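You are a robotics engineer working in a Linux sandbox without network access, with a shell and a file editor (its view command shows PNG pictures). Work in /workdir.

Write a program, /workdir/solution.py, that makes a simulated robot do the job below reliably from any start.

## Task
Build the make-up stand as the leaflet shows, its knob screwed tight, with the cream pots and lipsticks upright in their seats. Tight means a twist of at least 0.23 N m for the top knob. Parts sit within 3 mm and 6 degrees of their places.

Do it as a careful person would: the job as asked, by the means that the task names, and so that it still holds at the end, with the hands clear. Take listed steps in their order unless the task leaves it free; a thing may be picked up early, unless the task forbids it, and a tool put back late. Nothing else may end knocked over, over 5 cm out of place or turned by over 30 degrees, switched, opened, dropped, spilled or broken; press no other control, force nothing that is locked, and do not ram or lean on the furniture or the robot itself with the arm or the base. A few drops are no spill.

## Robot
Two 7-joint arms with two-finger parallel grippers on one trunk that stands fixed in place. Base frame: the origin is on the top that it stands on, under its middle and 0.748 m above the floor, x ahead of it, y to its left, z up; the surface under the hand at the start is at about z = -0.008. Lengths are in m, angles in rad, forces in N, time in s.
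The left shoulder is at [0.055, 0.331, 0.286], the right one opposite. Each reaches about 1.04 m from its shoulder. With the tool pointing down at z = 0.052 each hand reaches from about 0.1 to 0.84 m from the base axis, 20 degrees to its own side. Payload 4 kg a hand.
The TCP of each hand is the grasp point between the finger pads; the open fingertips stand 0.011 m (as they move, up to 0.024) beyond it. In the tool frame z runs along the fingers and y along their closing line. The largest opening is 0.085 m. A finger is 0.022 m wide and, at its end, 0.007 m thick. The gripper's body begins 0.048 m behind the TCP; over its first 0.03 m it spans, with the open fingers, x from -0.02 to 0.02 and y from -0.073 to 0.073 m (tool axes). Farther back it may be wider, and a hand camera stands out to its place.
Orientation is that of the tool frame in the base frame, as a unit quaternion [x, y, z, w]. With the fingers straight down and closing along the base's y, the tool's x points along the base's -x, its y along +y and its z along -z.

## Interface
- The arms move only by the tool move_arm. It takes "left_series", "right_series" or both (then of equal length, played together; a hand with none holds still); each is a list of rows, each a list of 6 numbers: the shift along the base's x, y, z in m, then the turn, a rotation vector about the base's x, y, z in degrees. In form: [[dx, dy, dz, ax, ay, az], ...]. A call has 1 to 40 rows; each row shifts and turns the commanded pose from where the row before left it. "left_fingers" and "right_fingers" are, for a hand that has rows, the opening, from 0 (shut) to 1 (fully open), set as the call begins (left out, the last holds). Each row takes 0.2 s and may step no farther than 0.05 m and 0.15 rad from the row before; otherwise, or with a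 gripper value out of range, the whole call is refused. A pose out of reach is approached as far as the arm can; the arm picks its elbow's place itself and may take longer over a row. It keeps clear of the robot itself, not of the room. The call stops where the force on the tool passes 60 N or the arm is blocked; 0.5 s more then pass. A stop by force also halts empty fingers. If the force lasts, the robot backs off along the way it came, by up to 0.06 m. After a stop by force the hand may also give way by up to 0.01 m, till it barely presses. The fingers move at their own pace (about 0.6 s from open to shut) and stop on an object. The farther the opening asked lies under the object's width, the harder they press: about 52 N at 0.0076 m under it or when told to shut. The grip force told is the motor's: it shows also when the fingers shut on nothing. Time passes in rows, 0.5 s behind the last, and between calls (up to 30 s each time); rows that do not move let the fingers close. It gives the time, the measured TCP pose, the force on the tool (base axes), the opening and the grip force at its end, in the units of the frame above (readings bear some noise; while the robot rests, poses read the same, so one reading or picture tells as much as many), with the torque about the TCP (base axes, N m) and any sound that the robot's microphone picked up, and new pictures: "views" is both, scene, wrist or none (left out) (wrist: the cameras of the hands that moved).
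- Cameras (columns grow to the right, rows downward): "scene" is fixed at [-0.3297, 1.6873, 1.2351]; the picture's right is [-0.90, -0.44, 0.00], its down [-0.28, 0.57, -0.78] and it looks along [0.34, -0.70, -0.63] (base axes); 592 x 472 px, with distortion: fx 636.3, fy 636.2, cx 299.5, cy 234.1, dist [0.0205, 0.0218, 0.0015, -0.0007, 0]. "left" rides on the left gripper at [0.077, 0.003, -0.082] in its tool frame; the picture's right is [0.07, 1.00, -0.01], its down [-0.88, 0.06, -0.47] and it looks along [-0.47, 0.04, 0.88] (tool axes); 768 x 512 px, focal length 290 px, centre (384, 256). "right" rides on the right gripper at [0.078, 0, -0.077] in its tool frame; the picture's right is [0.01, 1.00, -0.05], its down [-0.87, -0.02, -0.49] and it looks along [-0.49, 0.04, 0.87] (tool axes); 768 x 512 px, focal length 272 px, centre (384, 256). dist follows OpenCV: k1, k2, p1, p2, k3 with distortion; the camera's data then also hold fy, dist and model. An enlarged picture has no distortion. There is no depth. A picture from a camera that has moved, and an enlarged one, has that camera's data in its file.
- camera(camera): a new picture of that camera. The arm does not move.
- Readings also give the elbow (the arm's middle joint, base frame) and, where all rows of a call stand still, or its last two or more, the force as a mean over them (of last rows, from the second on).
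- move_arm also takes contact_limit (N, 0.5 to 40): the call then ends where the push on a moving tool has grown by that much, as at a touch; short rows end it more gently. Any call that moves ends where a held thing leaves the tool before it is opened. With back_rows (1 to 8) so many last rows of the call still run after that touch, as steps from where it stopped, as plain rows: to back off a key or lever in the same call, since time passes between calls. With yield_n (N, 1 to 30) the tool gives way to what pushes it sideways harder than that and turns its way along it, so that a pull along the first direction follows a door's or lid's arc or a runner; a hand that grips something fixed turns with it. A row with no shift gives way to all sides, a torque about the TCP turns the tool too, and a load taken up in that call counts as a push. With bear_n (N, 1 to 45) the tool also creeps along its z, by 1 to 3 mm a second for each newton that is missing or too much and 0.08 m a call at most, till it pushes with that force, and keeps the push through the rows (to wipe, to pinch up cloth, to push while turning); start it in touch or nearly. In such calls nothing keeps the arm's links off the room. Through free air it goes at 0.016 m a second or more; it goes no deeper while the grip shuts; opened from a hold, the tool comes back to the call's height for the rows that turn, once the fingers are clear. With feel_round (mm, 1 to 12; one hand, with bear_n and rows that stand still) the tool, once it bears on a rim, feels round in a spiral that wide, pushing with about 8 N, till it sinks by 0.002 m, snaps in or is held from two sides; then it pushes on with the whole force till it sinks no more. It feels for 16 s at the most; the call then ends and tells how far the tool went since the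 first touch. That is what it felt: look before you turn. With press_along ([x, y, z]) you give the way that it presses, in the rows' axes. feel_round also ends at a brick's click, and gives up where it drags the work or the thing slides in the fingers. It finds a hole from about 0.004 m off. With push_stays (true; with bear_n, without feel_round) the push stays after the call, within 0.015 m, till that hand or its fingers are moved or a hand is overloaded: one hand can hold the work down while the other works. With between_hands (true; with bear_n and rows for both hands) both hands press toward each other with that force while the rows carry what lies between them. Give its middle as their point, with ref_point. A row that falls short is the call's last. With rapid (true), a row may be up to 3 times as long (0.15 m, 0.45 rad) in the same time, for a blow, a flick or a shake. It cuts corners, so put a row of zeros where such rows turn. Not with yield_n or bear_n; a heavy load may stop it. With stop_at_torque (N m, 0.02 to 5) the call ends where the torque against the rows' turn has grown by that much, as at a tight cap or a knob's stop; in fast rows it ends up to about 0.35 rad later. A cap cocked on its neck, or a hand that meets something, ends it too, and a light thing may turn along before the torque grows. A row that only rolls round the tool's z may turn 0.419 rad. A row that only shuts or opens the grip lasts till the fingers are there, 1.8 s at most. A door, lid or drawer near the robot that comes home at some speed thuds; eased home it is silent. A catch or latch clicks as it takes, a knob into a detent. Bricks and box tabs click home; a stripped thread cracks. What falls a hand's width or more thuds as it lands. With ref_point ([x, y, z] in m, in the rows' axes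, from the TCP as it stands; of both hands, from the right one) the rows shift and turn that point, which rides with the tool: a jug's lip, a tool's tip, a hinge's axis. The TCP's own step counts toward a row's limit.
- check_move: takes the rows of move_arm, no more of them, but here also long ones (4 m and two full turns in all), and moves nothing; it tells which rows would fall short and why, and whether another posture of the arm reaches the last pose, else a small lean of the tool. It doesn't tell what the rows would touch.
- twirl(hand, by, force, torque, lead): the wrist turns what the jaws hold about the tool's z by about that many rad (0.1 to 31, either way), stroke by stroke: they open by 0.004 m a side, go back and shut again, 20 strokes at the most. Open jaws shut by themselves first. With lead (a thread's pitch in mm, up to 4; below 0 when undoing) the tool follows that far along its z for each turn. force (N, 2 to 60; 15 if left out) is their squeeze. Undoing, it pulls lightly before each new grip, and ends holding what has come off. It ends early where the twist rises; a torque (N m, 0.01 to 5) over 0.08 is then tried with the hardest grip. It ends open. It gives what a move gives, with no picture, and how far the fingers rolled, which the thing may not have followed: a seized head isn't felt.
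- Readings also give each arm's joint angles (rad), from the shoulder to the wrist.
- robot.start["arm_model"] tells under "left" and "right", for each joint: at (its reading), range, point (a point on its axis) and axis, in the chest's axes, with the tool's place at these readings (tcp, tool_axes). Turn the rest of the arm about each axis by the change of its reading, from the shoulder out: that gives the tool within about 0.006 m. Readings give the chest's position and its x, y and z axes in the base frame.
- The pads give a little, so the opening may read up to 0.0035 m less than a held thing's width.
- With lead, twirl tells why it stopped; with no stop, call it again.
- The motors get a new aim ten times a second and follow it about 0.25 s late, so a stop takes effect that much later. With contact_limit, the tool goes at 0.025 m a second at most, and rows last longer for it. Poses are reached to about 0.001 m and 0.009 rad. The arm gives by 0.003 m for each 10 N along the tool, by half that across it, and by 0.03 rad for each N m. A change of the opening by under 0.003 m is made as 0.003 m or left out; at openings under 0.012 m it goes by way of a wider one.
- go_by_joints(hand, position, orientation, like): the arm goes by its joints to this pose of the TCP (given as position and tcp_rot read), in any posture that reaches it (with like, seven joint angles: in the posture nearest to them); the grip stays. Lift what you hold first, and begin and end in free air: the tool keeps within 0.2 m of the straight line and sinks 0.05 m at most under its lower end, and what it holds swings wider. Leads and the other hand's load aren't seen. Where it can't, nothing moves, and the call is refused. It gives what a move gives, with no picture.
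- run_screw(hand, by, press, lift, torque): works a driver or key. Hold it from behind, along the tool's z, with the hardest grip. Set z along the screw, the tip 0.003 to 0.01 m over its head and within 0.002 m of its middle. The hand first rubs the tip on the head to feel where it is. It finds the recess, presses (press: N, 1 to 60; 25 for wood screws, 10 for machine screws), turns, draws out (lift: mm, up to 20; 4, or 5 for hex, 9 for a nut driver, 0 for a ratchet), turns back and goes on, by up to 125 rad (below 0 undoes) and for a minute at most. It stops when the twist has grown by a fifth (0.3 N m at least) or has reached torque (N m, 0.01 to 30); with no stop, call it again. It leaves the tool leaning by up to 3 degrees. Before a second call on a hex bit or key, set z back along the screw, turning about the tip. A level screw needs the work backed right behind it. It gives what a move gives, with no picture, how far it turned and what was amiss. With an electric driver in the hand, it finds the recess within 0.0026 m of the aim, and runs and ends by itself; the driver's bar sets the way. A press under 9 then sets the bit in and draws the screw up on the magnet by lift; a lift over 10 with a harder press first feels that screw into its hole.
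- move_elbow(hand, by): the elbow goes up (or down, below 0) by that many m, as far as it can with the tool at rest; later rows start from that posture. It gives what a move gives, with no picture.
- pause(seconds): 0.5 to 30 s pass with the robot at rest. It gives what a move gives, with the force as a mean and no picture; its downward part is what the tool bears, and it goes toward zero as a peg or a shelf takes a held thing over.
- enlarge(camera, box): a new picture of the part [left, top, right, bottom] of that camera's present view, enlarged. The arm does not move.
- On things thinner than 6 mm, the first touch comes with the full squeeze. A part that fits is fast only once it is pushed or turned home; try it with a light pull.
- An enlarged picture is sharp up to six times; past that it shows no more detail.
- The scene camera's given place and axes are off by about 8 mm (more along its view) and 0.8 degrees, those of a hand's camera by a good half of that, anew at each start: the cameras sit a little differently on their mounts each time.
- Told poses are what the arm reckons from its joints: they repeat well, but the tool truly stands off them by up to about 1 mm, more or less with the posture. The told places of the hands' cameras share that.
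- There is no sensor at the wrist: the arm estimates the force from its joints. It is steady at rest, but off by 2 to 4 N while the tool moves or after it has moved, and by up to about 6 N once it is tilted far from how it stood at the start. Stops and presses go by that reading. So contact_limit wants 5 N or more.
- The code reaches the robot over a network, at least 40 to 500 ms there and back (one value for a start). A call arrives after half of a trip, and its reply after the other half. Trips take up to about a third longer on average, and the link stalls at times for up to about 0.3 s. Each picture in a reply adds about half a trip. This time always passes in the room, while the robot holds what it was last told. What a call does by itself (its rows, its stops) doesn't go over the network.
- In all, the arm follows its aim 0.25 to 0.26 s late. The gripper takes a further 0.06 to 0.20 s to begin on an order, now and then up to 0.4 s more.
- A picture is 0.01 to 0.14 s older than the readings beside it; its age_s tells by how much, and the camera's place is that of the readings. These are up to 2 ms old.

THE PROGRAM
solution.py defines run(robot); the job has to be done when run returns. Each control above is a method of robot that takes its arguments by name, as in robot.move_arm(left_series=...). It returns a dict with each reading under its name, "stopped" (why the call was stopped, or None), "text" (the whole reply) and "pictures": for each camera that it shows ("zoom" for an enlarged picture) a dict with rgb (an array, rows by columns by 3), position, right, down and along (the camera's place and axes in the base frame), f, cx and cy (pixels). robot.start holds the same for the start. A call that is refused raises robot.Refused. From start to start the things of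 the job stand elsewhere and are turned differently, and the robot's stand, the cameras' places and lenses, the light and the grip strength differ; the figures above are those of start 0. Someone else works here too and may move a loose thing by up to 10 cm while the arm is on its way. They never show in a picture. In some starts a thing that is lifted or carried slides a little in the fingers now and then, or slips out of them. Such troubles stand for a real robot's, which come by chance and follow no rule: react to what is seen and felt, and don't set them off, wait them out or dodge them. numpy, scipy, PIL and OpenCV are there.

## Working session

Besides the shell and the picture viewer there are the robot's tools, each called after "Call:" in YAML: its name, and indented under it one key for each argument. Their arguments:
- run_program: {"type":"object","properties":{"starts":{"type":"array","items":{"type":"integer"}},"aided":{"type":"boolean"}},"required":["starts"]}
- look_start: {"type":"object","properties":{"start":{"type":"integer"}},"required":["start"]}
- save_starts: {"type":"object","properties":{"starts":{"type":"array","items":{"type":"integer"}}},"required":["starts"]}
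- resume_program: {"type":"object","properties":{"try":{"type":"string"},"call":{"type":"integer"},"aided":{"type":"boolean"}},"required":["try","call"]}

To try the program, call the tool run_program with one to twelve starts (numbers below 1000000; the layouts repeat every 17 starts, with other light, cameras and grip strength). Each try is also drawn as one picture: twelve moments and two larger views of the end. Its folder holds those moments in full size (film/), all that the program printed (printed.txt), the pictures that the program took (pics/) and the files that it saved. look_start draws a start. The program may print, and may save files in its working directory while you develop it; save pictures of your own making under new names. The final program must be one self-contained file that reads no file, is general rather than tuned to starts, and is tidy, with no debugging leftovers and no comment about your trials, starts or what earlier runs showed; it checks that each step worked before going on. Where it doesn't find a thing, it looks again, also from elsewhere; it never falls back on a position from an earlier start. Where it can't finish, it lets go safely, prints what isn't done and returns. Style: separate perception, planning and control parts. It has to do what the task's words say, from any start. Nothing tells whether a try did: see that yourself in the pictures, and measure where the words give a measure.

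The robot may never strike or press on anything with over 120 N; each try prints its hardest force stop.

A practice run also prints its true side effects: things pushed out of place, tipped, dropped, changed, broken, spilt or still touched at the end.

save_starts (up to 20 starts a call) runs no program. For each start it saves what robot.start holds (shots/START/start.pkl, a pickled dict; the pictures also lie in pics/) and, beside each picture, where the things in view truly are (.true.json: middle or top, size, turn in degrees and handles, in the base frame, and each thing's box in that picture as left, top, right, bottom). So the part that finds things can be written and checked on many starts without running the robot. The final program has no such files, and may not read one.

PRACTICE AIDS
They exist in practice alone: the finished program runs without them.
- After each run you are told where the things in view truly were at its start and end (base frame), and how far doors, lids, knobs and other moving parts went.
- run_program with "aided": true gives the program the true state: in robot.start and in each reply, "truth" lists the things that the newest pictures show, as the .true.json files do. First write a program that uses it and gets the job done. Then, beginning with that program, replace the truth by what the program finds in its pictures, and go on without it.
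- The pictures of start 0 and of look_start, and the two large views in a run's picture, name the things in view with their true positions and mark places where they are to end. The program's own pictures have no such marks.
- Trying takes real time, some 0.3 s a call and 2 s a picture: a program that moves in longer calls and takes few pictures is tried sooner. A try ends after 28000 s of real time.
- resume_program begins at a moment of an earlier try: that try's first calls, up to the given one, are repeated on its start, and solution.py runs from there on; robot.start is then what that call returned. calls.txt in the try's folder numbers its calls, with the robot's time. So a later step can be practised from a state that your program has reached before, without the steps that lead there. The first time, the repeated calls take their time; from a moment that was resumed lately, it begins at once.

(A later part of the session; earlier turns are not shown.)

```bash
cd /workdir && cat src/a_geom.py src/b_shapes.py
```

```text
"""Builds the make-up stand with a two-armed robot.

Parts of this file: geometry, the kit's shapes, perception, planning, control, and the job itself.
Lengths are in m and angles in rad. A pose is a 4 x 4 matrix.
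"""
import itertools
import math

import cv2
import numpy as np
from scipy import ndimage
from scipy.spatial.transform import Rotation

# =====================================================================================
# Geometry
# =====================================================================================

MM = 1e-3
DEG = math.pi / 180
UP = np.array([0.0, 0.0, 1.0])


def rot(vector):
    """Rotation matrices of rotation vectors."""
    return Rotation.from_rotvec(vector).as_matrix()


def rotvec(matrix):
    return Rotation.from_matrix(matrix).as_rotvec()


def rot_x(angle):
    return rot([angle, 0, 0])


def rot_y(angle):
    return rot([0, angle, 0])


def rot_z(angle):
    return rot([0, 0, angle])


def pose(position=(0, 0, 0), axes=None):
    result = np.eye(4)
    result[:3, 3] = position
    if axes is not None:
        result[:3, :3] = axes
    return result


def upright(x, y, z, yaw=0.0):
    return pose((x, y, z), rot_z(yaw))


def inverse(frame):
    return pose(-frame[:3, :3].T @ frame[:3, 3], frame[:3, :3].T)


def apply(frame, points):
    return np.asarray(points, float) @ frame[:3, :3].T + frame[:3, 3]


def shifted(frame, by):
    return pose(frame[:3, 3] + by, frame[:3, :3])


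def raised(frame, by):
    return shifted(frame, by * UP)


def yaw_of(frame):
    return math.atan2(frame[1, 0], frame[0, 0])


def tilt_of(frame):
    return math.acos(np.clip(frame[2, 2], -1, 1))


def wrap(angle, period=2 * math.pi):
    return (angle + period / 2) % period - period / 2


def heading(angle):
    return np.array([math.cos(angle), math.sin(angle), 0.0])


def norm(vectors):
    return np.linalg.norm(vectors, axis=-1)


def unit(vectors):
    return vectors / np.maximum(norm(vectors), 1e-12)[..., None]


def gap(first, second):
    """Distance and angle between two poses."""
    return norm(first[:3, 3] - second[:3, 3]), norm(rotvec(first[:3, :3].T @ second[:3, :3]))


def tool_axes(yaw, lean=0.0):
    """Fingers down, with the camera's side towards yaw; the wrist leans to that side by lean."""
    return rot_z(yaw) @ rot_y(lean) @ np.diag([1.0, -1.0, -1.0])


# =====================================================================================
# Shapes of the kit and of the hand
# =====================================================================================

class Solid:
    """An upright box or cylinder, perhaps with a bore of the same form and with rounded edges."""

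    def __init__(self, half, bottom, top, frame=None, bore=0.0, fillet=0.0):
        self.round = np.isscalar(half)
        self.half = np.array([half, half] if self.round else half, float)
        self.bottom, self.top, self.bore, self.fillet = bottom, top, bore, fillet
        self.frame = np.eye(4) if frame is None else frame
        self.corners = apply(self.frame, self._corners())

    def loop(self, height, half=None, count=64):
        """The outline at a height, anticlockwise, in the frame of the thing."""
        half = self.half if half is None else half
        angles = np.linspace(0, 2 * math.pi, count + 1)
        flat = np.c_[np.cos(angles), np.sin(angles)] if self.round else \
            np.array([[1, 1], [-1, 1], [-1, -1], [1, -1], [1, 1]])
        return apply(self.frame, np.c_[flat * half, np.full(len(flat), height)])

    def _corners(self):
        """Points whose convex hull is the solid."""
        rings = []
        for angle in np.linspace(0, math.pi / 2, 5 if self.fillet else 1):
            inset, drop = self.fillet * (1 - math.cos(angle)), self.fillet * (1 - math.sin(angle))
            rings += [self.loop(height, self.half - inset) for height in (self.top - drop, self.bottom + drop)]
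        return apply(inverse(self.frame), np.vstack(rings))

    def distance(self, points):
        """Signed distance of points that are given in the frame of the thing."""
        local = apply(inverse(self.frame), points)
        flat = norm(local[..., :2])[..., None] if self.round else np.abs(local[..., :2])
        side = flat - self.half[:flat.shape[-1]]
        if self.bore:
            side = np.maximum(side, self.bore - flat.max(-1, keepdims=True))
        over = np.concatenate([side, np.maximum(local[..., 2:] - self.top, self.bottom - local[..., 2:])], axis=-1)
        return norm(np.maximum(over, 0)) + np.minimum(over.max(-1), 0)

    def crossing(self, points, eye):
        """How far the lines from the points to the eye run through the solid."""
        back = inverse(self.frame)
        start = apply(back, points)
        ray = apply(back, eye) - start + 1e-12
        low, high = np.sort((np.array([[self.bottom], [self.top]]) - start[:, 2]) / ray[:, 2], axis=0)
        low, high = np.maximum(low, 0), np.minimum(high, 1)

        def inside(half):
            if self.round:
                a, b = (ray[:, :2] ** 2).sum(1), (ray[:, :2] * start[:, :2]).sum(1)
                root = np.sqrt(np.maximum(b ** 2 - a * ((start[:, :2] ** 2).sum(1) - half[0] ** 2), 0))
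                enter, leave = (-b - root) / a, (-b + root) / a
            else:
                first, second = (-half - start[:, :2]) / ray[:, :2], (half - start[:, :2]) / ray[:, :2]
                enter, leave = np.minimum(first, second).max(1), np.maximum(first, second).min(1)
            return np.maximum(np.minimum(leave, high) - np.maximum(enter, low), 0)

        return (inside(self.half) - (inside(np.full(2, self.bore)) if self.bore else 0)) * norm(ray)


OUTLINE, BRIGHT_INSIDE, CREASE = range(3)


class Shape:
    """A part with its origin in the middle of its underside.

    outlined are the solids whose silhouettes show. lines are (points, style) of further edges, with
    the top face on their left. patch are the corners of what shows its colour. symmetry is the number
    of like places round z, 0 for a round part. tipped are the turns in which it may come to lie.
    """

    def __init__(self, colour, symmetry, outlined, others=(), lines=(), patch=None, tipped=()):
        self.colour, self.symmetry = colour, symmetry
        self.outlined, self.solids, self.lines = list(outlined), [*outlined, *others], list(lines)
        self.corners = np.vstack([solid.corners for solid in self.solids])
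        self.patch = self.solids[0].corners if patch is None else patch
        self.height = self.corners[:, 2].max()
        self.radius = norm(self.corners[:, :2]).max()
        self.half = self.corners[:, :2].max(0)
        self.rests = [pose(-axes[:, 2] * [1, 1, 0] * self.height / 2 - UP * (self.corners @ axes[2]).min(), axes)
                      for axes in (np.eye(3), *tipped)]


ON_SIDE, ON_FACE, ON_HEAD = rot_y(math.pi / 2), rot_x(math.pi / 2), rot_y(math.pi)

# Sizes in mm that several parts share.
FOOT_TOP, POST_TOP, STUD_TOP = 17.0, 150.0, 166.7
TIER_FLOOR, TIER_WALL, HUB_HALF, HUB_TOP, BORE_HALF, SLEEVE_TOP = 4.0, 3.1, 12.9, 30.0, 7.5, 75.0


def tier_shape(u, radius, rim_top, seat_at, seat_bore, seat_top):
    """A tier, with the poses of what stands in its slots and seats."""
    inside, slot_half, guide = radius - TIER_WALL, 2.47, 2.85
    quarters = np.arange(4) * math.pi / 2
    seats = [pose(heading(turn + math.pi / 4) * seat_at * u, rot_z(turn + math.pi / 4)) for turn in quarters]
    tubes = [Solid(radius * u, 0, rim_top * u, bore=inside * u),
             Solid((HUB_HALF * u, HUB_HALF * u), 0, HUB_TOP * u, bore=BORE_HALF * u),
             *(Solid((seat_bore + 2.9) * u, 0, seat_top * u, seat, seat_bore * u) for seat in seats)]
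    guides = []
    for turn, side, middle in itertools.product(quarters, (-1, 1), (HUB_HALF + 4.8, inside - 4.8)):
        frame = upright(0, 0, 0, turn) @ pose((middle * u, side * (slot_half + guide / 2) * u, 0))
        guides.append(Solid((4.8 * u, guide / 2 * u), 0, (rim_top - 0.55) * u, frame))
    lines = [solid.loop(solid.top) for solid in tubes]
    lines += [solid.loop(solid.top, solid.bore)[::-1] for solid in tubes]
    lines += [solid.loop(solid.top)[i:i + 2] for solid in guides for i in (0, 2)]
    shape = Shape("white", 4, [], [*tubes, *guides, Solid(radius * u, 0, TIER_FLOOR * u)],
                  [(line, BRIGHT_INSIDE) for line in lines])
    shape.seats = [raised(seat, TIER_FLOOR * u) for seat in seats]
    shape.slots = [upright(0, 0, TIER_FLOOR * u, turn) @ pose(((HUB_HALF + inside) / 2 * u, 0, 0)) for turn in quarters]
    return shape


def foot_shape(u):
    stud = Solid(3.97 * u, (POST_TOP - 5) * u, STUD_TOP * u, fillet=0.85 * u)
    return Shape("white", 4, [Solid(75 * u, 0, FOOT_TOP * u, fillet=2 * u),
                              Solid((6.55 * u, 6.55 * u), FOOT_TOP * u, POST_TOP * u, fillet=0.5 * u), stud],
                 lines=[(stud.loop(stud.top, 3.1 * u), BRIGHT_INSIDE)])


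def divider_shape(u, half, height):
    thick, corner = 1.92, 9.7
    plate = Solid((half * u, thick * u), 0, height * u)
    bend = np.linspace(0, math.pi / 2, 7)
    side = np.r_[[[half, 0]], np.c_[half - corner * (1 - np.cos(bend)), height - corner * (1 - np.sin(bend))]]
    plate.corners = np.array([[x * i, thick * j, z] for x, z in side for i in (-1, 1) for j in (-1, 1)]) * u
    top = plate.loop(plate.top, plate.half - [corner * u, 0])
    return Shape("pink", 2, [plate], lines=[(top[i:i + 2], CREASE) for i in (0, 2)], tipped=[ON_FACE])


def sleeve_shape(u):
    tube = Solid((10.9 * u, 10.9 * u), 0, SLEEVE_TOP * u, bore=BORE_HALF * u)
    return Shape("pink", 4, [tube], lines=[(tube.loop(tube.top, tube.bore)[::-1], BRIGHT_INSIDE)], tipped=[ON_SIDE])


def pot_shape(u):
    jar = Solid(21.2 * u, 0, 38.3 * u, fillet=2.6 * u)
    return Shape("teal", 0, [jar], lines=[(jar.loop(z * u), OUTLINE) for z in (25.5, 27.5)],
                 patch=Solid(21.2 * u, 20 * u, jar.top).corners, tipped=[ON_SIDE, ON_HEAD])


def lipstick_shape(u):
    case, cap = Solid(9.95 * u, 0, 72 * u, fillet=1.7 * u), Solid(9.95 * u, 24.4 * u, 72 * u)
    return Shape("red", 0, [case], lines=[(cap.loop(cap.bottom), OUTLINE)], patch=cap.corners, tipped=[ON_SIDE])


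def knob_shape(u):
    return Shape("gold", 0, [Solid(15.65 * u, 17.1 * u, 33.1 * u, fillet=3 * u), Solid(10.4 * u, 0, 21 * u)],
                 tipped=[ON_SIDE, ON_HEAD])


def kit_shapes(scale):
    """The parts' shapes. Their sizes above are in mm, and scale is how much larger this kit is."""
    u = scale * MM
    return {"foot": foot_shape(u),
            "large tier": tier_shape(u, radius=100, rim_top=21.6, seat_at=57.95, seat_bore=21.95, seat_top=11.45),
            "small tier": tier_shape(u, radius=75, rim_top=19.6, seat_at=47, seat_bore=10.75, seat_top=19.5),
            "long divider": divider_shape(u, half=41.25, height=41.8),
            "short divider": divider_shape(u, half=28.9, height=34),
            "sleeve": sleeve_shape(u), "pot": pot_shape(u), "lipstick": lipstick_shape(u), "knob": knob_shape(u)}


class Thing:
    """A part at a pose."""

    def __init__(self, kind, shape, frame):
        self.kind, self.shape, self.pose = kind, shape, frame

    @property
    def middle(self):
        return apply(self.pose, UP * self.shape.height / 2)

    @property
    def corners(self):
        return apply(self.pose, self.shape.corners)

    def at(self, frame):
        return Thing(self.kind, self.shape, frame)

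    def distance(self, points):
        local = apply(inverse(self.pose), points)
        return np.min([solid.distance(local) for solid in self.shape.solids], axis=0)

    def hides(self, points, eye, owners=None):
        """Which points it hides from the eye. A point is not hidden by the solid that owns it."""
        back = inverse(self.pose)
        points, eye = apply(back, points), apply(back, eye)
        hidden = np.zeros(len(points), bool)
        for index, solid in enumerate(self.shape.solids):
            hidden |= (solid.crossing(points, eye) > 0.8 * MM) & (owners != index)
        return hidden


def finger_reach(width):
    """How far the fingertips stand beyond the TCP at an opening."""
    return math.sqrt(0.0575 ** 2 - (width / 2 - 0.0057) ** 2) - 0.033


def hand_shape(width, pad=0.0):
    """What a hand's camera sees of the gripper at an opening, in the tool's frame and thickened by pad."""
    def block(half_x, inner, outer, back, front, side, lean=0.0):
        frame = pose((0, side * (inner + outer) / 2, (back + front) / 2), rot_x(side * lean))
        half_z = (front - back) / 2 / math.cos(lean) + pad
        return Solid((half_x + pad, (outer - inner) / 2 + pad), -half_z, half_z, frame)

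    half, tip = width / 2, finger_reach(width)
    solids = [Solid(0.038 + pad, -0.14, -0.1), block(0.02, -0.042, 0.042, -0.1, -0.06, 1),
              block(0.017, -0.022, 0.022, -0.07, -0.047, 1)]
    for side in (-1, 1):
        solids += [block(0.011, half, half + 0.007, tip - 0.0375, tip, side),
                   block(0.008, half + 0.003, half + 0.013, tip - 0.04, tip - 0.006, side),
                   block(0.014, half + 0.003, half + 0.031, tip - 0.057, tip - 0.037, side)]
        lean = math.atan2(0.0057 - half, tip + 0.033)
        solids += [block(0.0195, half / 2 + 0.003, half / 2 + 0.017, -0.078, tip - 0.038, side, lean),
                   block(0.014, half / 2 + 0.017, half / 2 + 0.05, -0.085, tip - 0.05, side, lean + 0.45)]
    return Shape("black", 1, [], solids)
```

```bash
cd /workdir && cat src/c_fit.py src/d_find.py src/e_kin.py
```

```text
# =====================================================================================
# Perception: pictures, and fitting shapes to their edges
# =====================================================================================

def told_camera(picture):
    return pose(picture["position"], rot(rotvec(np.c_[picture["right"], picture["down"], picture["along"]])))


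class View:
    """A picture with the pose of its camera. screens are the robot's own parts, which may hide things."""

    def __init__(self, picture, camera, screens=()):
        self.camera, self.screens = camera, list(screens)
        self.focal, self.centre = picture["f"], np.array([picture["cx"], picture["cy"]]) - 0.5
        self.size = np.array(picture["rgb"].shape[1::-1])
        self.rgb = picture["rgb"]
        self.colours = cv2.GaussianBlur(np.float32(picture["rgb"]), (0, 0), 0.8)
        self.levels = cv2.GaussianBlur(self.colours, (0, 0), 6) + 10

    @property
    def eye(self):
        return self.camera[:3, 3]

    def project(self, points):
        local = apply(inverse(self.camera), points)
        return self.centre + self.focal * local[..., :2] / np.maximum(local[..., 2:], 1e-3)

    def on_level(self, pixels, height):
        """Where the rays through the pixels reach a height."""
        flat = (np.asarray(pixels) - self.centre) / self.focal
        rays = np.concatenate([flat, np.ones_like(flat[..., :1])], axis=-1) @ self.camera[:3, :3].T
        return self.eye + rays * (height - self.eye[2]) / np.minimum(rays[..., 2:], -1e-3)

    def shows(self, pixels, border=3):
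        return ((pixels >= border) & (pixels < self.size - 1 - border)).all(-1)

    def pixel_size(self, point):
        return max(apply(inverse(self.camera), point)[2], 0.02) / self.focal

    def laid_flat(self, image, corner, step, cells):
        """The image as a level grid shows it. Its first index counts steps along x from the corner."""
        lens = np.array([[self.focal, 0, self.centre[0]], [0, self.focal, self.centre[1]], [0, 0, 1]])
        matrix = lens @ self.camera[:3, :3].T @ np.c_[[0, step, 0], [step, 0, 0], corner - self.eye]
        flat = cv2.warpPerspective(image, matrix, tuple(cells[::-1]), flags=cv2.INTER_NEAREST | cv2.WARP_INVERSE_MAP)
        rows, columns = np.ogrid[:cells[0], :cells[1]]
        return flat * (matrix[2, 0] * columns > -matrix[2, 1] * rows - matrix[2, 2])

    def stencil(self, points):
        """The pixels that the convex hull of the points covers."""
        image = np.zeros(self.size[::-1], np.uint8)
        hull = cv2.convexHull(np.int32(np.clip(self.project(points), -1e4, 1e4).round()))
        return cv2.fillConvexPoly(image, hull, 1) > 0


def sample(image, pixels):
    """Values of an image between its pixels."""
    flat = np.float32(pixels).reshape(-1, 2)
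    padded = np.zeros((-(-max(len(flat), 1) // 1024) * 1024, 2), np.float32)
    padded[:len(flat)] = np.clip(flat, -1e4, 1e4)
    values = cv2.remap(image, padded.reshape(-1, 1024, 2), None, cv2.INTER_LINEAR, borderMode=cv2.BORDER_REPLICATE)
    return values.reshape(len(padded), -1)[:len(flat)].reshape(np.shape(pixels)[:-1] + image.shape[2:])


class Edges:
    """Points on the edges of a thing that a view should show, with their outward normals in it."""

    def __init__(self, thing, view, others=(), spacing=1.5 * MM):
        lines = []
        for index, solid in enumerate(thing.shape.outlined):
            flat = np.float32(view.project(apply(thing.pose, solid.corners)))
            hull = cv2.convexHull(flat, clockwise=True, returnPoints=False).ravel()
            lines.append((solid.corners[np.r_[hull, hull[0]]], OUTLINE, index))
        lines += [(line, style, -1) for line, style in thing.shape.lines]
        parts = []
        for line, style, owner in lines:
            run = np.r_[0, np.cumsum(norm(np.diff(line, axis=0)))]
            count = max(int(run[-1] / spacing), 1)
            places = (np.arange(count) + 0.5) * run[-1] / count
            piece = np.searchsorted(run, places) - 1
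            along = unit(line[piece + 1] - line[piece])
            parts.append(np.c_[line[piece] + along * (places - run[piece])[:, None], along,
                               np.full(count, style), np.full(count, owner)])
        table = np.vstack(parts)
        points = apply(thing.pose, table[:, :3])
        pixels = view.project(points)
        seen = view.shows(pixels) & ~thing.hides(points, view.eye, table[:, 7])
        self.expected = max(seen.sum(), 1)
        for other in (*others, *view.screens):
            seen[seen] = ~other.hides(points[seen], view.eye)
        table, pixels = table[seen], pixels[seen]
        along = unit(view.project(apply(thing.pose, table[:, :3] + 0.1 * MM * table[:, 3:6])) - pixels)
        self.view, self.local, self.styles, self.owners = view, table[:, :3], table[:, 6], table[:, 7]
        self.normals = np.c_[-along[:, 1], along[:, 0]]
        self.pixel = view.pixel_size(points[seen].mean(0) if seen.any() else thing.middle)

    def strengths(self, pixels):
        """How strongly the picture changes across the edges, at pixels given as (edge, any, 2)."""
        normals = self.normals[:, None]
        view = self.view
        change = (sample(view.colours, pixels - normals) - sample(view.colours, pixels + normals)) / sample(view.levels, pixels)
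        red, green, blue = np.moveaxis(change, -1, 0)
        colour, light = np.hypot(red - green, blue - green), (red + green + blue) / 3
        styles = self.styles[:, None]
        return np.where(styles == BRIGHT_INSIDE, np.maximum(light, 0),
                        np.hypot(colour, light * np.where(styles == CREASE, 1.0, 0.5)))

    def nearest(self, frame, reach):
        """The edges in the picture near those of the thing at a pose: their pixels and their weights."""
        pixels = self.view.project(apply(frame, self.local))
        reach = max(reach / self.pixel, 2.0)
        steps = np.arange(-math.ceil(reach) - 1, math.ceil(reach) + 2)
        across = pixels[:, None] + steps[:, None] * self.normals[:, None]
        along = self.normals[:, None, ::-1] * [1, -1]
        profile = np.mean([self.strengths(across + shift * along) for shift in (-1.5, 0, 1.5)], axis=0)
        before, here, after = profile[:, :-2], profile[:, 1:-1], profile[:, 2:]
        merit = ((here >= before) & (here > after)) * np.sqrt(here) * np.exp(-(steps[1:-1] / reach) ** 2)
        rows, best = np.arange(len(pixels)), merit.argmax(1)
        before, here, after = before[rows, best], here[rows, best], after[rows, best]
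        offsets = steps[1:-1][best] + np.clip(0.5 * (after - before) / (2 * here - before - after + 1e-9), -1, 1)
        rise = here - np.percentile(profile, 20, axis=1)
        return pixels + offsets[:, None] * self.normals, np.clip((rise - 0.012) / 0.03, 0, 1) * (merit[rows, best] > 0)


class Fit:
    """The pose at which a thing's edges meet those in some views.

    doubt holds the standard deviations of the thing's given pose, three shifts and three turns along
    axes. quality is the share of its edges that the pictures show where the fitted pose has them.
    """

    def __init__(self, thing, views, doubt, others=(), reach=3 * MM, axes=np.eye(3), start=None, spacing=1.5 * MM):
        frame = thing.pose if start is None else start
        pivot = UP * thing.shape.height / 2
        both = np.kron(np.eye(2), axes)
        prior = both @ np.diag(1 / np.square(doubt)) @ both.T
        for window in np.geomspace(reach, min(reach, 0.6 * MM), 5):
            edges = [Edges(thing.at(frame), view, others, spacing) for view in views]
            edges = [each for each in edges if len(each.local)]
            found = [each.nearest(frame, window) for each in edges]
            for _ in range(4):
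                middle = apply(frame, pivot)
                away = np.r_[middle - thing.middle, rotvec(frame[:3, :3] @ thing.pose[:3, :3].T)]
                normal, right = prior.copy(), -prior @ away
                for each, (pixels, weights) in zip(edges, found):
                    misses, slopes = self._misses(each, frame, pixels, middle)
                    noise = max(0.5, 0.25 * MM / each.pixel)
                    weights = weights / (1 + (misses / max(0.3 * window / each.pixel, 0.7)) ** 2) ** 2 / noise ** 2
                    normal += slopes.T @ (slopes * weights[:, None])
                    right += slopes.T @ (misses * weights)
                step = np.linalg.solve(normal, right)
                turned = rot(step[3:]) @ frame[:3, :3]
                frame = pose(middle + step[:3] - turned @ pivot, turned)
        self.pose = frame
        self.doubt = np.sqrt(np.diag(np.linalg.inv(normal)))
        hits = [weights * (np.abs(self._misses(each, frame, pixels, middle)[0]) < max(1.2, 0.35 * MM / each.pixel))
                for each, (pixels, weights) in zip(edges, found)]
        self.count = sum(map(len, hits))
        self.quality = sum(map(np.sum, hits)) / max(self.count, 15)

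    @staticmethod
    def _misses(edges, frame, pixels, middle):
        """How far the found edges lie from the thing's, in pixels, and how a change of pose moves these."""
        view = edges.view
        points = apply(frame, edges.local)
        local = apply(inverse(view.camera), points)
        flat = local[:, :2] / local[:, 2:]
        slope = np.c_[edges.normals, -(edges.normals * flat).sum(1)] * view.focal / local[:, 2:] @ view.camera[:3, :3].T
        misses = ((pixels - view.centre - view.focal * flat) * edges.normals).sum(1)
        return misses, np.c_[slope, np.cross(points - middle, slope)]


def slide(thing, view, others, reach, turns=(0.0,)):
    """The pose, shifted on its level by up to reach and turned, at which the thing meets most edges."""
    best, best_score = thing.pose, 0.0
    for turn in turns:
        frame = pose(thing.pose[:3, 3], rot_z(turn) @ thing.pose[:3, :3])
        edges = Edges(thing.at(frame), view, others, max(thing.shape.radius / 12, 2 * MM))
        if len(edges.local) < 8:
            continue
        steps = np.linspace(-reach, reach, 2 * int(min(reach / max(edges.pixel * 1.5, 0.4 * MM), 20)) + 1)
        shifts = np.array([(x, y, 0) for x in steps for y in steps])
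        pixels = view.project(apply(frame, edges.local)[:, None] + shifts)
        scores = (np.minimum(edges.strengths(pixels), 0.12) * view.shows(pixels)).mean(0)
        if scores.max() > best_score:
            best, best_score = shifted(frame, shifts[scores.argmax()]), scores.max()
    return best


# =====================================================================================
# Perception: colours, and finding parts on the table
# =====================================================================================

def chroma(colours):
    """Logarithms of red and of blue over green, which light and shade hardly change."""
    logs = np.log(colours + 4)
    return logs[..., ::2] - logs[..., 1:2]


def commonest(values, width):
    """The middle of the densest cluster of two-dimensional values."""
    counts, first, second = np.histogram2d(*values.T, bins=150, range=[[-1.5, 1.5]] * 2)
    i, j = np.unravel_index(ndimage.gaussian_filter(counts, width / 0.02).argmax(), counts.shape)
    return np.median(values[norm(values - [first[i], second[j]]) < 3 * width + 0.02], axis=0)


class Palette:
    """How white things and the bare table look to a camera, learnt from its views of the work place."""

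    def __init__(self, views, table):
        spots = np.array([(x, y, table) for x in np.arange(0.1, 0.8, 0.01) for y in np.arange(-0.8, 0.9, 0.01)])
        colours, bright = [], []
        for view in views:
            pixels = view.project(spots)
            colours.append(sample(view.colours, pixels[view.shows(pixels)]))
            bright.append(colours[-1].min(1) > np.percentile(colours[-1].min(1), 85))
        colours, bright = np.vstack(colours), np.concatenate(bright)
        self.white = commonest(chroma(colours[bright]), 0.02)
        tints = chroma(colours[colours.max(1) > 45]) - self.white
        self.table = commonest(tints[tints[:, 0] - tints[:, 1] > 0.1], 0.04)

    def masks(self, view):
        """For each colour, the pixels that have it."""
        tints = chroma(view.colours) - np.float32(self.white)
        red, blue = tints[..., 0], tints[..., 1]
        along, across = np.moveaxis(tints @ np.float32([unit(self.table), unit(self.table)[::-1] * [-1, 1]]).T, -1, 0)
        strength = along / norm(self.table)
        wooden = (strength > 0.5) & (strength < 1.6) & (np.abs(across) < 0.05 + 0.09 * along)
        light = np.log(view.colours.sum(-1) + 12)
        shrunk = [cv2.resize(np.float32(image), None, fx=1 / 8, fy=1 / 8, interpolation=cv2.INTER_AREA)
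                  for image in (light * wooden, wooden)]
        total, share = (cv2.GaussianBlur(image, (0, 0), 8) for image in shrunk)
        lighter = light - cv2.resize(total / np.maximum(share, 1e-6), tuple(view.size))
        redder = red + blue - self.table.sum()
        masks = {"table": wooden & (lighter < 0.3) & (lighter > -0.9),
                 "white": (np.hypot(red, blue) < 0.14) & (strength < 0.5),
                 "teal": red < -0.18,
                 "red": (red > 0.55) & (redder > 0.3),
                 "pink": (red > 0.16) & (red < 0.9) & (blue > -0.12) & (redder > 0.14) & (across > 0.06),
                 "gold": (blue - red < -0.15) & (blue < -0.12) & (red > -0.12) & (red < 0.45) & (~wooden | (lighter > 0.3))}
        return {colour: cv2.morphologyEx(np.uint8(mask), cv2.MORPH_OPEN, np.ones((3, 3), np.uint8))
                for colour, mask in masks.items()}


# =====================================================================================
# Planning: kinematics
# =====================================================================================

class Kinematics:
    """Forward and inverse kinematics of one arm, for many postures at once."""

    def __init__(self, model, chest):
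        self.at = np.array(model["at"])
        self.limits = np.array(model["range"])
        self.points = apply(chest, model["point"])
        self.axes = unit(np.array(model["axis"]) @ chest[:3, :3].T)
        self.tool = chest @ pose(model["tcp"], rot(rotvec(np.array(model["tool_axes"]).T)))
        tool, points, axes = (value[0] for value in self.forward(np.zeros((1, 7))))
        self.signs = np.sign(axes[:, 1] + axes[:, 2])
        self.shoulder = np.r_[points[0, :2], points[1, 2]]
        self.upper, self.lower, self.hand = np.diff([points[1, 2], points[3, 2], points[5, 2], tool[2, 3]])
        self.tool_at_zero = tool[:3, :3]

    def forward(self, joints):
        """Tool poses, and each joint's place and axis."""
        count = len(joints)
        frame = np.tile(np.eye(4), (count, 1, 1))
        points, axes = np.zeros((2, count, 7, 3))
        for i in range(7):
            points[:, i] = frame[:, :3, :3] @ self.points[i] + frame[:, :3, 3]
            axes[:, i] = frame[:, :3, :3] @ self.axes[i]
            step = np.tile(np.eye(4), (count, 1, 1))
            step[:, :3, :3] = rot(np.outer(joints[:, i] - self.at[i], self.axes[i]))
            step[:, :3, 3] = self.points[i] - step[:, :3, :3] @ self.points[i]
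            frame = frame @ step
        return frame @ self.tool, points, axes

    def follow(self, joints, targets, rounds=4):
        """The postures nearest to the given ones that reach the targets, and whether they do."""
        joints = np.array(joints, float)
        for remaining in range(rounds, -1, -1):
            tool, points, axes = self.forward(joints)
            error = np.c_[targets[:, :3, 3] - tool[:, :3, 3],
                          rotvec(targets[:, :3, :3] @ tool[:, :3, :3].transpose(0, 2, 1))]
            if not remaining:
                return joints, norm(error) < 2e-3
            columns = np.concatenate([np.cross(axes, tool[:, None, :3, 3] - points), axes], axis=2)
            gram = columns.transpose(0, 2, 1) @ columns + 1e-5 * np.eye(6)
            joints += np.clip((columns @ np.linalg.solve(gram, error[..., None]))[..., 0], -0.5, 0.5)

    def solve(self, targets, swivel):
        """Postures for the targets with the elbow swung sideways from its highest place by swivel."""
        reach = targets[:, :3, 3] - self.hand * targets[:, :3, 2] - self.shoulder
        length = np.clip(norm(reach), 0.15, self.upper + self.lower - 0.005)
        along = unit(reach)
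        side = unit(np.cross(UP, along))
        out = np.cross(along, side) * math.cos(swivel) + side * math.sin(swivel)
        ahead = (length ** 2 + self.upper ** 2 - self.lower ** 2) / (2 * length)
        elbow = along * ahead[:, None] + out * np.sqrt(np.maximum(self.upper ** 2 - ahead ** 2, 0))[:, None]
        hinge = unit(np.cross(elbow, along))
        upper, lower = unit(elbow), unit(along * length[:, None] - elbow)
        forearm = np.stack([np.cross(hinge, lower), hinge, lower], axis=2)
        shoulder = self._ball_joint(np.stack([np.cross(hinge, upper), hinge, upper], axis=2), 2)
        wrist = self._ball_joint(forearm.transpose(0, 2, 1) @ targets[:, :3, :3] @ self.tool_at_zero.T, 0)
        bend = np.arccos(np.clip((upper * lower).sum(1), -1, 1))
        joints, reached = self.follow(np.c_[shoulder, bend, wrist] * self.signs, targets)
        return wrap(joints), reached

    @staticmethod
    def _ball_joint(axes, small):
        """Turns about z, y and z that give the axes, the one at index small within a quarter turn."""
        angles = np.c_[np.arctan2(axes[:, 1, 2], axes[:, 0, 2]), np.arccos(np.clip(axes[:, 2, 2], -1, 1)),
                       np.arctan2(axes[:, 2, 1], -axes[:, 2, 0])]
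        other = wrap(angles * [1, -1, 1] + [math.pi, 0, math.pi])
        return np.where(np.abs(angles[:, [small]]) > math.pi / 2, other, angles)

    def margins(self, joints):
        """How far each joint is from the end of its range."""
        return np.minimum(joints - self.limits[:, 0], self.limits[:, 1] - joints)
```

```bash
cd /workdir && cat dev/lib.py dev/data.py dev/mont.py dev/t_mask.py dev/x_base.py
```

```text
import sys,pickle,time,glob; sys.path.insert(0,'/workdir/dev')
from data import *; from mont import mont
for _f in sorted(glob.glob('/workdir/src/*.py')): exec(compile(open(_f).read(),_f,'exec'))
np.set_printoptions(precision=3,suppress=True,linewidth=200)
def draw(view,things,others=(),im=None,col=(0,255,0),k=1):
    im=cv2.resize(view.rgb,None,fx=k,fy=k,interpolation=cv2.INTER_CUBIC) if im is None else im
    for t in things:
        e=Edges(t,view,[o for o in others if o is not t])
        for p in view.project(apply(t.pose,e.local)):
            cv2.circle(im,tuple(int(round(x*16)) for x in (p+.5)*k-.5),14,col,-1,cv2.LINE_AA,4)
    return im
SURVEYS={0:'runs/005_start0',**{i:'runs/006_start%d'%i for i in range(1,9)}}
def true_things(s):
    tr=truth(s); sc=np.mean([t['size'][0]/.2 for t in tr if t['name']=='large tier']+[t['size'][2]/.167 for t in tr if t['name']=='stand foot']); K=kit_shapes(sc)
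    N={'stand foot':'foot','square sleeve':'sleeve','cream pot':'pot'}
    return sc,tr[0]['foot_top_z'][0],[Thing(N.get(t['name'],t['name']),K[N.get(t['name'],t['name'])],upright(*t['centre'][:2],t['foot_top_z'][0],t['yaw']*DEG)) for t in tr if N.get(t['name'],t['name']) in K]
import json,glob,os,numpy as np
from PIL import Image
def load(f):
    d={k:(np.array(v) if isinstance(v,list) else v) for k,v in json.load(open(f[:-4]+'.json')).items()}
    d['rgb']=np.array(Image.open(f).convert('RGB')); d['file']=f
    return d
def pics(run,pat='*'):
    return [load(f) for f in sorted(glob.glob(f'{run}/pics/{pat}.png'),key=lambda f:int(os.path.basename(f).split('_')[0]))]
def truth(s):
    return json.load(open(f'/workdir/shots/{s%17}/pics/000_scene.true.json'))['things']
def proj(p,X):
    d=np.asarray(X)-p['position']; z=d@p['along']
    return np.stack([p['cx']+p['f']*(d@p['right'])/z,p['cy']+p['f']*(d@p['down'])/z],-1)
import sys
from PIL import Image
def mont(files,cols,out='/tmp/m.png',scale=1.0):
    ims=[Image.open(f).convert('RGB') if isinstance(f,str) else Image.fromarray(f) for f in files]
    W=max(i.size[0] for i in ims);H=max(i.size[1] for i in ims)
    rows=(len(ims)+cols-1)//cols
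    m=Image.new('RGB',(W*cols,H*rows))
    for i,im in enumerate(ims): m.paste(im,((i%cols)*W,(i//cols)*H))
    if scale!=1: m=m.resize((int(m.size[0]*scale),int(m.size[1]*scale)),Image.LANCZOS)
    m.save(out)
if __name__=='__main__':
    mont(sys.argv[4:],int(sys.argv[2]),sys.argv[1],float(sys.argv[3]))
from lib import *
COL=dict(table=(70,70,70),white=(255,255,255),gold=(255,220,0),pink=(255,0,255),teal=(0,220,220),red=(255,0,0))
def paint(M):
    im=np.zeros((512,768,3),np.uint8)
    for k,c in COL.items(): im[M[k]>0]=c
    return im
def survey(r):
    out=[]
    for p in pics(r):
        if 'scene' in p['file']: continue
        if 'zoom' not in p['file']: h='left' if 'left' in p['file'] else 'right'
        v=View(p,told_camera(p)); v.h=h; v.zoom='zoom' in p['file']; out.append(v)
    return out
if __name__=='__main__':
    ims=[]
    for s,r in SURVEYS.items():
        V=survey(r); P={h:Palette([v for v in V if v.h==h and not v.zoom],-.005) for h in('left','right')}
        print(s,[(p.white,p.table) for p in P.values()])
        v=[v for v in V if v.h=='left' and not v.zoom][2] if s!=6 else [v for v in V if v.h=='right' and not v.zoom][2]
        ims+=[v.rgb,paint(P[v.h].masks(v))]
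    mont(ims,4,scale=.62)
import time,pickle
np.set_printoptions(precision=3,suppress=True,linewidth=200)
LOG=open('log.txt','w')
def log(*a): print(*a,file=LOG,flush=True)
class H:
    def __init__(s,robot,name):
        d=robot.start; s.robot=robot; s.name=name
        s.kin=Kinematics(d['arm_model'][name],pose(d['chest position'],np.array(d['chest axes']).T)); s.read(d); s.cmd=s.T.copy()
    def read(s,r):
        h=s.name; s.T=pose(r[h+'_position'],Rotation.from_quat(r[h+'_tcp_rot']).as_matrix()); s.q=np.array(r[h+'_joint angles']); s.w=r[h+'_width']; s.F=np.array(r[h+'_wrist_force']); s.r=r
        return r
    def rep(s,tag,T):
        r=s.r; log(tag,s.name,r['time_s'],'err',(s.T-T)[:3,3]*1e3,(rotvec(s.T[:3,:3]@T[:3,:3].T)*1e3).round(0),'F',s.F,r[s.name+'_moment'],'w',s.w,r[s.name+'_gripper_force'],r['stopped'],[l for l in r['text'].split('\n') if not l.startswith(('left_','right_','chest','time','head','left joints','right joints'))])
    def swing(s,T):
        for sw in (0,.25,-.25,.5,-.5):
            q,ok=s.kin.solve(T[None],sw)
            if ok[0] and s.kin.margins(q).min()>.1: break
        else: log('NO IK',T[:3,3],q); return False
        try: s.read(s.robot.go_by_joints(hand=s.name,position=list(T[:3,3]),orientation=list(Rotation.from_matrix(T[:3,:3]).as_quat()),like=list(q[0])))
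        except s.robot.Refused as e:
            log('REFUSED',e); return False
        s.cmd=T.copy(); s.rep('swing',T); return True
    def go(s,T,step=.04,still=0,fingers=None,**k):
        d=T[:3,3]-s.cmd[:3,3]; w=rotvec(T[:3,:3]@s.cmd[:3,:3].T)
        n=int(max(1,np.ceil(norm(d)/step),np.ceil(norm(w)/.14)))
        if fingers is not None: k[s.name+'_fingers']=min(1,fingers/.085)
        r=s.read(s.robot.move_arm(**{s.name+'_series':[list(map(float,np.r_[d/n,np.degrees(w)/n]))]*n+[[0]*6]*still},**k))
        s.cmd=s.T.copy() if r['stopped'] or gap(s.T,T)[0]>.004 else T.copy(); s.rep('go',T); return r
    def grip(s,w): return s.go(s.cmd,fingers=w,still=1)
    def shot(s,tag,c=None,r=None):
        p=s.robot.camera(camera=s.name)['pictures'][s.name]
        SH.append(dict(p,tag=tag+'_full',hand=s.name,T=s.T,w=s.w))
        if c is not None: s.zoom(tag,c,r,p)
        return p
    def zoom(s,tag,c,r,p):
        X=np.array(c)+np.array(list(itertools.product([-1,1],repeat=3)))*r-p['position']; z=X@p['along']
        u=p['cx']+p['f']*(X@p['right'])/z; v=p['cy']+p['f']*(X@p['down'])/z
        box=[int(max(0,u.min())),int(max(0,v.min())),int(min(768,u.max())),int(min(512,v.max()))]
        SH.append(dict(s.robot.enlarge(camera=s.name,box=box)['pictures']['zoom'],tag=tag,hand=s.name,T=s.T,w=s.w))
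    def view(s,c,yaw,lean,dist,off=8):
        R=tool_axes(yaw*DEG,lean*DEG)
        return pose(np.array(c)-R@(np.array([.078,0,-.08])+dist*np.array([-math.sin(off*DEG),0,math.cos(off*DEG)])),R)
SH=[]
def save(): pickle.dump(SH,open('shots.pkl','wb'))
```

View /workdir/start0/pics/000_scene.png

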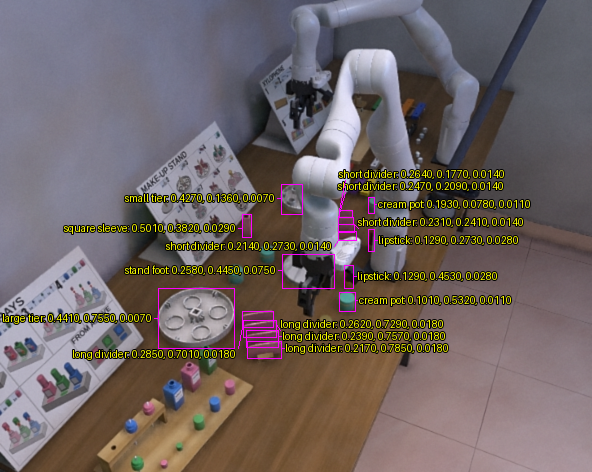

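```bash
cd /workdir && cat dev/t_cal.py dev/x_manip2.py dev/x_manip4.py dev/x_survey.py; python dev/mont.py /tmp/m.png 3 0.8 shots/{0,1,2,3,4,5}/pics/000_scene.png; ls shots/0/pics
```

```text
from lib import *
from scipy.optimize import least_squares
S=pickle.load(open('runs/007_start12/shots.pkl','rb'))
CAL={}
for tag in ['large','small','l1']:
    u=1.048e-3
    D={'l':dict(radius=100,seat_at=57.95,seat_bore=21.95,seat_outer=24.8,seat_top=11.45,rim_top=21.6,guide_top=21.05),'s':dict(radius=75,seat_at=47,seat_bore=10.75,seat_outer=13.7,seat_top=19.5,rim_top=19.6,guide_top=19.05)}[tag[0]]
    P={'large':upright(.525,.292,0,-88*DEG),'small':upright(.454,-.286,0,-120*DEG),'l1':upright(.457,.283,-.001,-98*DEG)}[tag]
    ps=[s for s in S if s['tag']==tag]
    if tag=='l1': ps=pics('runs/003_start1','*zoom'); ps=ps[:4]+ps[6:8]; u=1.068e-3
    obs=[]
    for s in ps:
        v=View(s,told_camera(s)); t=Thing(tag,tier_shape(u,**D),P)
        f=Fit(t,[v],[.01]*3+[.02]*3,start=slide(t,v,(),.012)); print('%.2f'%f.quality,end=' ')
        obs.append((v.camera,inverse(v.camera)@f.pose))
    def res(x):
        X=pose(x[:3],rot(x[3:6])); W=upright(*x[6:10]); r=[]
        for C,O in obs:
            M=C@X@pose(O[:3,3]*x[10],O[:3,:3])
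            r.append(np.r_[(M[:3,3]-W[:3,3])/.2e-3,rotvec(M[:3,:3]@W[:3,:3].T)/1e-3])
        return np.r_[np.ravel(r),(x[10]-1)/.001,np.zeros(5)]
    o=least_squares(res,np.r_[np.zeros(6),P[:3,3],yaw_of(P),1])
    print(tag,o.x[:9]*1e3,o.x[10]*u*1e3,'\nsd',np.sqrt(np.diag(np.linalg.inv(o.jac.T@o.jac)))*1e3); print(res(o.x).reshape(-1,6)*[.2,.2,.2,1,1,1])
    CAL[tag]=pose(o.x[:3],rot(o.x[3:6]))
pickle.dump({'left':CAL['large'],'right':CAL['small']},open('dev/cal12.pkl','wb'))
CAL=pickle.load(open('/workdir/dev/cal12.pkl','rb'))
def run(robot):
    st=pickle.load(open('/workdir/shots/12/start.pkl','rb'))
    log(list(robot.start.keys()))
    robot.start.setdefault('arm_model',st['arm_model'])
    L,R=H(robot,'left'),H(robot,'right'); s=1.048; K=kit_shapes(s); u=s*MM
    def park(h,sg): h.go(raised(h.cmd,.38-h.cmd[2,3])); h.swing(pose((.36,sg*.5,.4),tool_axes(sg*90*DEG)))
    def look(h,tag,pts):
        p=robot.camera(camera=h.name)['pictures'][h.name]; SH.append(dict(p,tag=tag+'_full',hand=h.name,T=h.T,w=h.w))
        v=View(p,told_camera(p)@CAL[h.name]); px=v.project(pts)
        box=[int(x) for x in (*np.maximum(px.min(0)-12,0),*np.minimum(px.max(0)+12,(768,512)))]
        z=robot.enlarge(camera=h.name,box=box)['pictures']['zoom']; SH.append(dict(z,tag=tag,hand=h.name,T=h.T,w=h.w))
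        return View(z,told_camera(z)@CAL[h.name],Thing('hand',hand_shape(h.w,.001),h.T))
    def fit(h,tag,t,doubt,others=(),reach=4*MM):
        v=look(h,tag,apply(t.pose,t.shape.corners))
        f=Fit(t,[v],doubt,others,reach=reach)
        log('FIT',tag,'q %.2f n %d'%(f.quality,f.count),'d',(f.pose-t.pose)[:3,3]*1e3,'rot deg',rotvec(f.pose[:3,:3]@t.pose[:3,:3].T)/DEG,'sd',f.doubt*1e3)
        SH[-1]['fit']=(t.kind,f.pose)
        return t.at(f.pose)
    foot=Thing('foot',K['foot'],upright(.24,-.009,0,99*DEG))
    base=upright(.2399,-.0086,.018,-81.3*DEG)
    def move(h,tag,t,gyaw,depth,opening,goal,pyaw,width,high=.27):
        log('=====',tag)
        z=t.pose[2,3]+t.shape.height-depth+finger_reach(width)
        G=pose((*t.pose[:2,3],z),tool_axes(gyaw*DEG))
        h.go(raised(h.cmd,max(high-h.cmd[2,3],0)),fingers=opening); h.swing(raised(G,high-z)); h.go(raised(G,.07),still=1)
        t=fit(h,tag+'0',t,[.003,.003,.0003,.003,.003,.03])
        G[:2,3]=t.pose[:2,3]
        h.go(raised(G,depth+.005)); h.go(G,contact_limit=10); h.grip(max(width-.008,0))
        t1=fit(h,tag+'1',t,[.002]*3+[.03]*3); rel=inverse(h.T)@t1.pose
        h.go(raised(G,high-z),still=1)
        t1=fit(h,tag+'2',t.at(h.T@rel),[.002]*3+[.03]*3)
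        rel=inverse(G)@upright(*t.pose[:3,3],gyaw*DEG)
        goal=upright(*goal,pyaw*DEG); P=goal@inverse(rel)
        h.swing(raised(P,high-P[2,3])); 
        up={'sleeve':.135,'small':.06,'knob':.03}.get(tag,.03)
        h.go(raised(P,up),still=1)
        t1=fit(h,tag+'3',t.at(h.T@rel),[.002]*3+[.03]*3)
        h.go(raised(P,-.004),contact_limit=7,step=.02)
        log('bottom at',(h.T@rel)[2,3]*1e3,'goal',goal[2,3]*1e3)
        if tag=='knob': return
        h.grip(opening); h.go(raised(h.cmd,.08),still=1)
        t1=fit(h,tag+'4',t.at(goal),[.002]*3+[.03]*3,[foot])
    try:
        move(L,'long',Thing('long divider',K['long divider'],upright(.294,.288,.005,18.4*DEG)),18.4,.016,.018,apply(base,heading(math.pi)*54.9*u+UP*3*u),98.7,.004)
        move(L,'pot',Thing('pot',K['pot'],upright(.497,.021,0,0)),60,.022,.06,apply(base,heading(135*DEG)*57.95*u+UP*3*u),53.7,.0444)
        move(L,'sleeve',Thing('sleeve',K['sleeve'],upright(.371,-.075,0,123*DEG)),33,.018,.04,apply(base,UP*30*u),8.7,.0228,high=.3)
        park(L,1)
        move(R,'small',Thing('small tier',K['small tier'],upright(.454,-.286,0,-120*DEG)),-30,.009,.04,apply(base,UP*105*u),8.7,.027,high=.3)
        top=raised(base,105*u)
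        move(R,'short',Thing('short divider',K['short divider'],upright(.28,-.233,.005,26*DEG)),26,.013,.018,apply(top,heading(math.pi/2)*42.4*u+UP*3*u),8.7,.004)
        move(R,'knob',Thing('knob',K['knob'],upright(.2975,.129,0,0)),0,.016,.048,apply(top,UP*30*u),0,.0328,high=.3)
        for i in range(2):
            r=R.read(robot.twirl(hand='right',by=31,force=20,torque=.3,lead=1.25)); R.rep('twirl',R.cmd); log(r['text'][:900]); R.cmd=R.T.copy()
            t1=fit(R,'knob4',Thing('knob',K['knob'],raised(top,30*u)),[.002]*2+[.01]+[.03]*3,reach=.008)
        R.go(raised(R.cmd,.08))
        move(R,'lip',Thing('lipstick',K['lipstick'],upright(.129,-.185,0,0)),90,.025,.036,apply(top,heading(45*DEG)*47*u+UP*3*u),-36,.0208,high=.33)
    finally: save()
def run(robot):
    L,R=H(robot,'left'),H(robot,'right'); s=1.048; K=kit_shapes(s); u=s*MM
    def roll(a,step,sink=0,still=0,**k):
        n=int(math.ceil(abs(a)/step)); y0=yaw_of(R.T)
        r=R.read(robot.move_arm(right_series=[[0,0,-sink/n,0,0,-math.degrees(a)/n]]*n+[[0]*6]*still,**k))
        log('roll %.2f'%a,'did %.3f'%wrap(y0-yaw_of(R.T)),'F',R.F,'M',r['right_moment'],'LF',r['left_wrist_force'],R.w,(r['stopped'] or '')[:90],'HEARD' if 'heard' in r['text'] else '',[(t['yaw']) for t in r.get('truth',[]) if t['name'] in ('small tier','large tier')])
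        R.cmd=R.T.copy(); return r
    R.grip(.045); R.go(pose((.2408,-.0062,.2065),tool_axes(yaw_of(R.T)))); roll(2.,.4)
    G=pose(np.array([.241,-.006,.055])+heading(42*DEG)*.085,tool_axes(42*DEG,50*DEG))@pose((0,0,-.017))
    L.grip(.016); L.swing(raised(G@pose((0,0,-.1)),.05)); L.go(G@pose((0,0,-.04))); L.go(G,contact_limit=8); L.grip(.008)
    R.grip(0)
    r=roll(-.02,.02,still=4); log(r['text'],list(r))
    for i in range(14): roll(-.06,.02,still=3,views='wrist')
    log('roll back')
    for i in range(44):
        r=roll(.06,.02,still=3,views='wrist')
        if 'heard' in r['text']: log('roll',r['text']); break
    robot.camera(camera='scene')
import time,pickle
def run(robot):
    np.set_printoptions(precision=3,suppress=True,linewidth=200)
    d=robot.start
    kin={h:Kinematics(d['arm_model'][h],pose(d['chest position'],np.array(d['chest axes']).T)) for h in ('left','right')}
    up={h+'_series':[[0,0,(0.44-d[h+'_position'][2])/5,0,0,0]]*5 for h in kin}
    r=robot.move_arm(**up,left_fingers=.16,right_fingers=.16)
    pics=[]
    def go(h,T):
        q,ok=kin[h].solve(T[None],0); t=time.time()
        try: r=robot.go_by_joints(hand=h,position=list(T[:3,3]),orientation=list(Rotation.from_matrix(T[:3,:3]).as_quat()),like=list(q[0]))
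        except robot.Refused as e:
            print('REFUSED',e); return
        M=pose(r[h+'_position'],Rotation.from_quat(r[h+'_tcp_rot']).as_matrix())
        print(h,r['time_s'],'%.2f'%(time.time()-t),(M-T)[:3,3]*1e3,rotvec(M[:3,:3]@T[:3,:3].T)*1e3,q[0],np.array(r[h+'_joint angles'])-q[0],r['stopped'])
    def look(h):
        pics.append((h,robot.camera(camera=h)['pictures'][h]))
        for box in ([0,0,450,300],[318,0,768,300]): pics.append((h,robot.enlarge(camera=h,box=box)['pictures']['zoom']))
    def P(h,x,y,yaw): return pose((x,y*(1 if h=='left' else -1),.46),tool_axes(yaw*DEG,-15*DEG))
    for h in kin: go(h,P(h,.28,.72,180))
    for h in kin:
        for x,y,yaw in [(.38,.55,0),(.40,.2,0),(.33,.08,180),(.28,.72,180)]:
            go(h,P(h,x,y,yaw)); look(h)
000_left.json
000_left.png
000_left.true.json
000_right.json
000_right.png
000_right.true.json
000_scene.json
000_scene.png
000_scene.true.json
```

View /tmp/m.png

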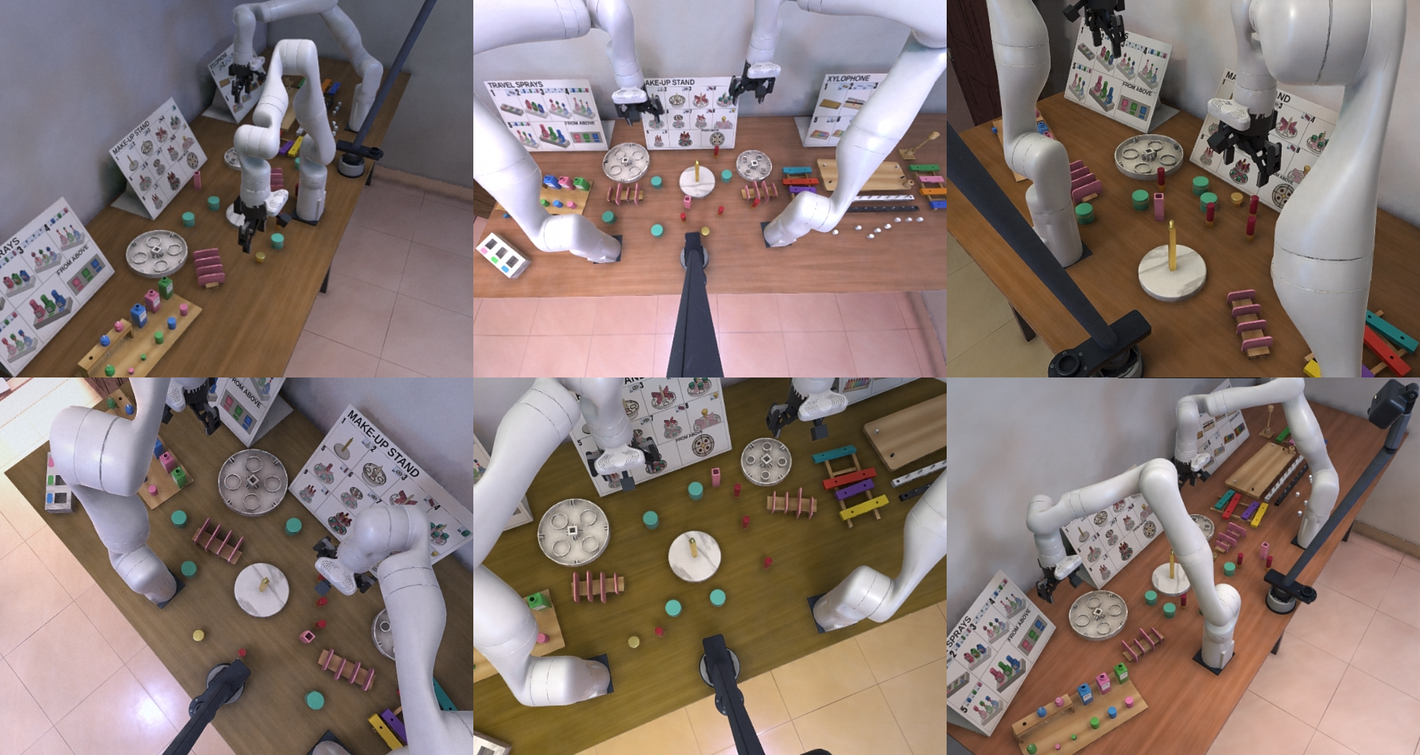

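```bash
cd /workdir && ls runs/006_start3/pics/*.png && python dev/mont.py /tmp/m2.png 3 0.7 $(ls runs/006_start3/pics/*.png | sed -n 4,12p)
```

```text
runs/006_start3/pics/000_left.png
runs/006_start3/pics/000_right.png
runs/006_start3/pics/000_scene.png
runs/006_start3/pics/007_left.png
runs/006_start3/pics/008_zoom.png
runs/006_start3/pics/009_zoom.png
runs/006_start3/pics/012_left.png
runs/006_start3/pics/013_zoom.png
runs/006_start3/pics/014_zoom.png
runs/006_start3/pics/017_left.png
runs/006_start3/pics/018_zoom.png
runs/006_start3/pics/019_zoom.png
runs/006_start3/pics/022_left.png
runs/006_start3/pics/023_zoom.png
runs/006_start3/pics/024_zoom.png
runs/006_start3/pics/027_right.png
runs/006_start3/pics/028_zoom.png
runs/006_start3/pics/029_zoom.png
runs/006_start3/pics/032_right.png
runs/006_start3/pics/033_zoom.png
runs/006_start3/pics/034_zoom.png
runs/006_start3/pics/037_right.png
runs/006_start3/pics/038_zoom.png
runs/006_start3/pics/039_zoom.png
runs/006_start3/pics/042_right.png
runs/006_start3/pics/043_zoom.png
runs/006_start3/pics/044_zoom.png
```

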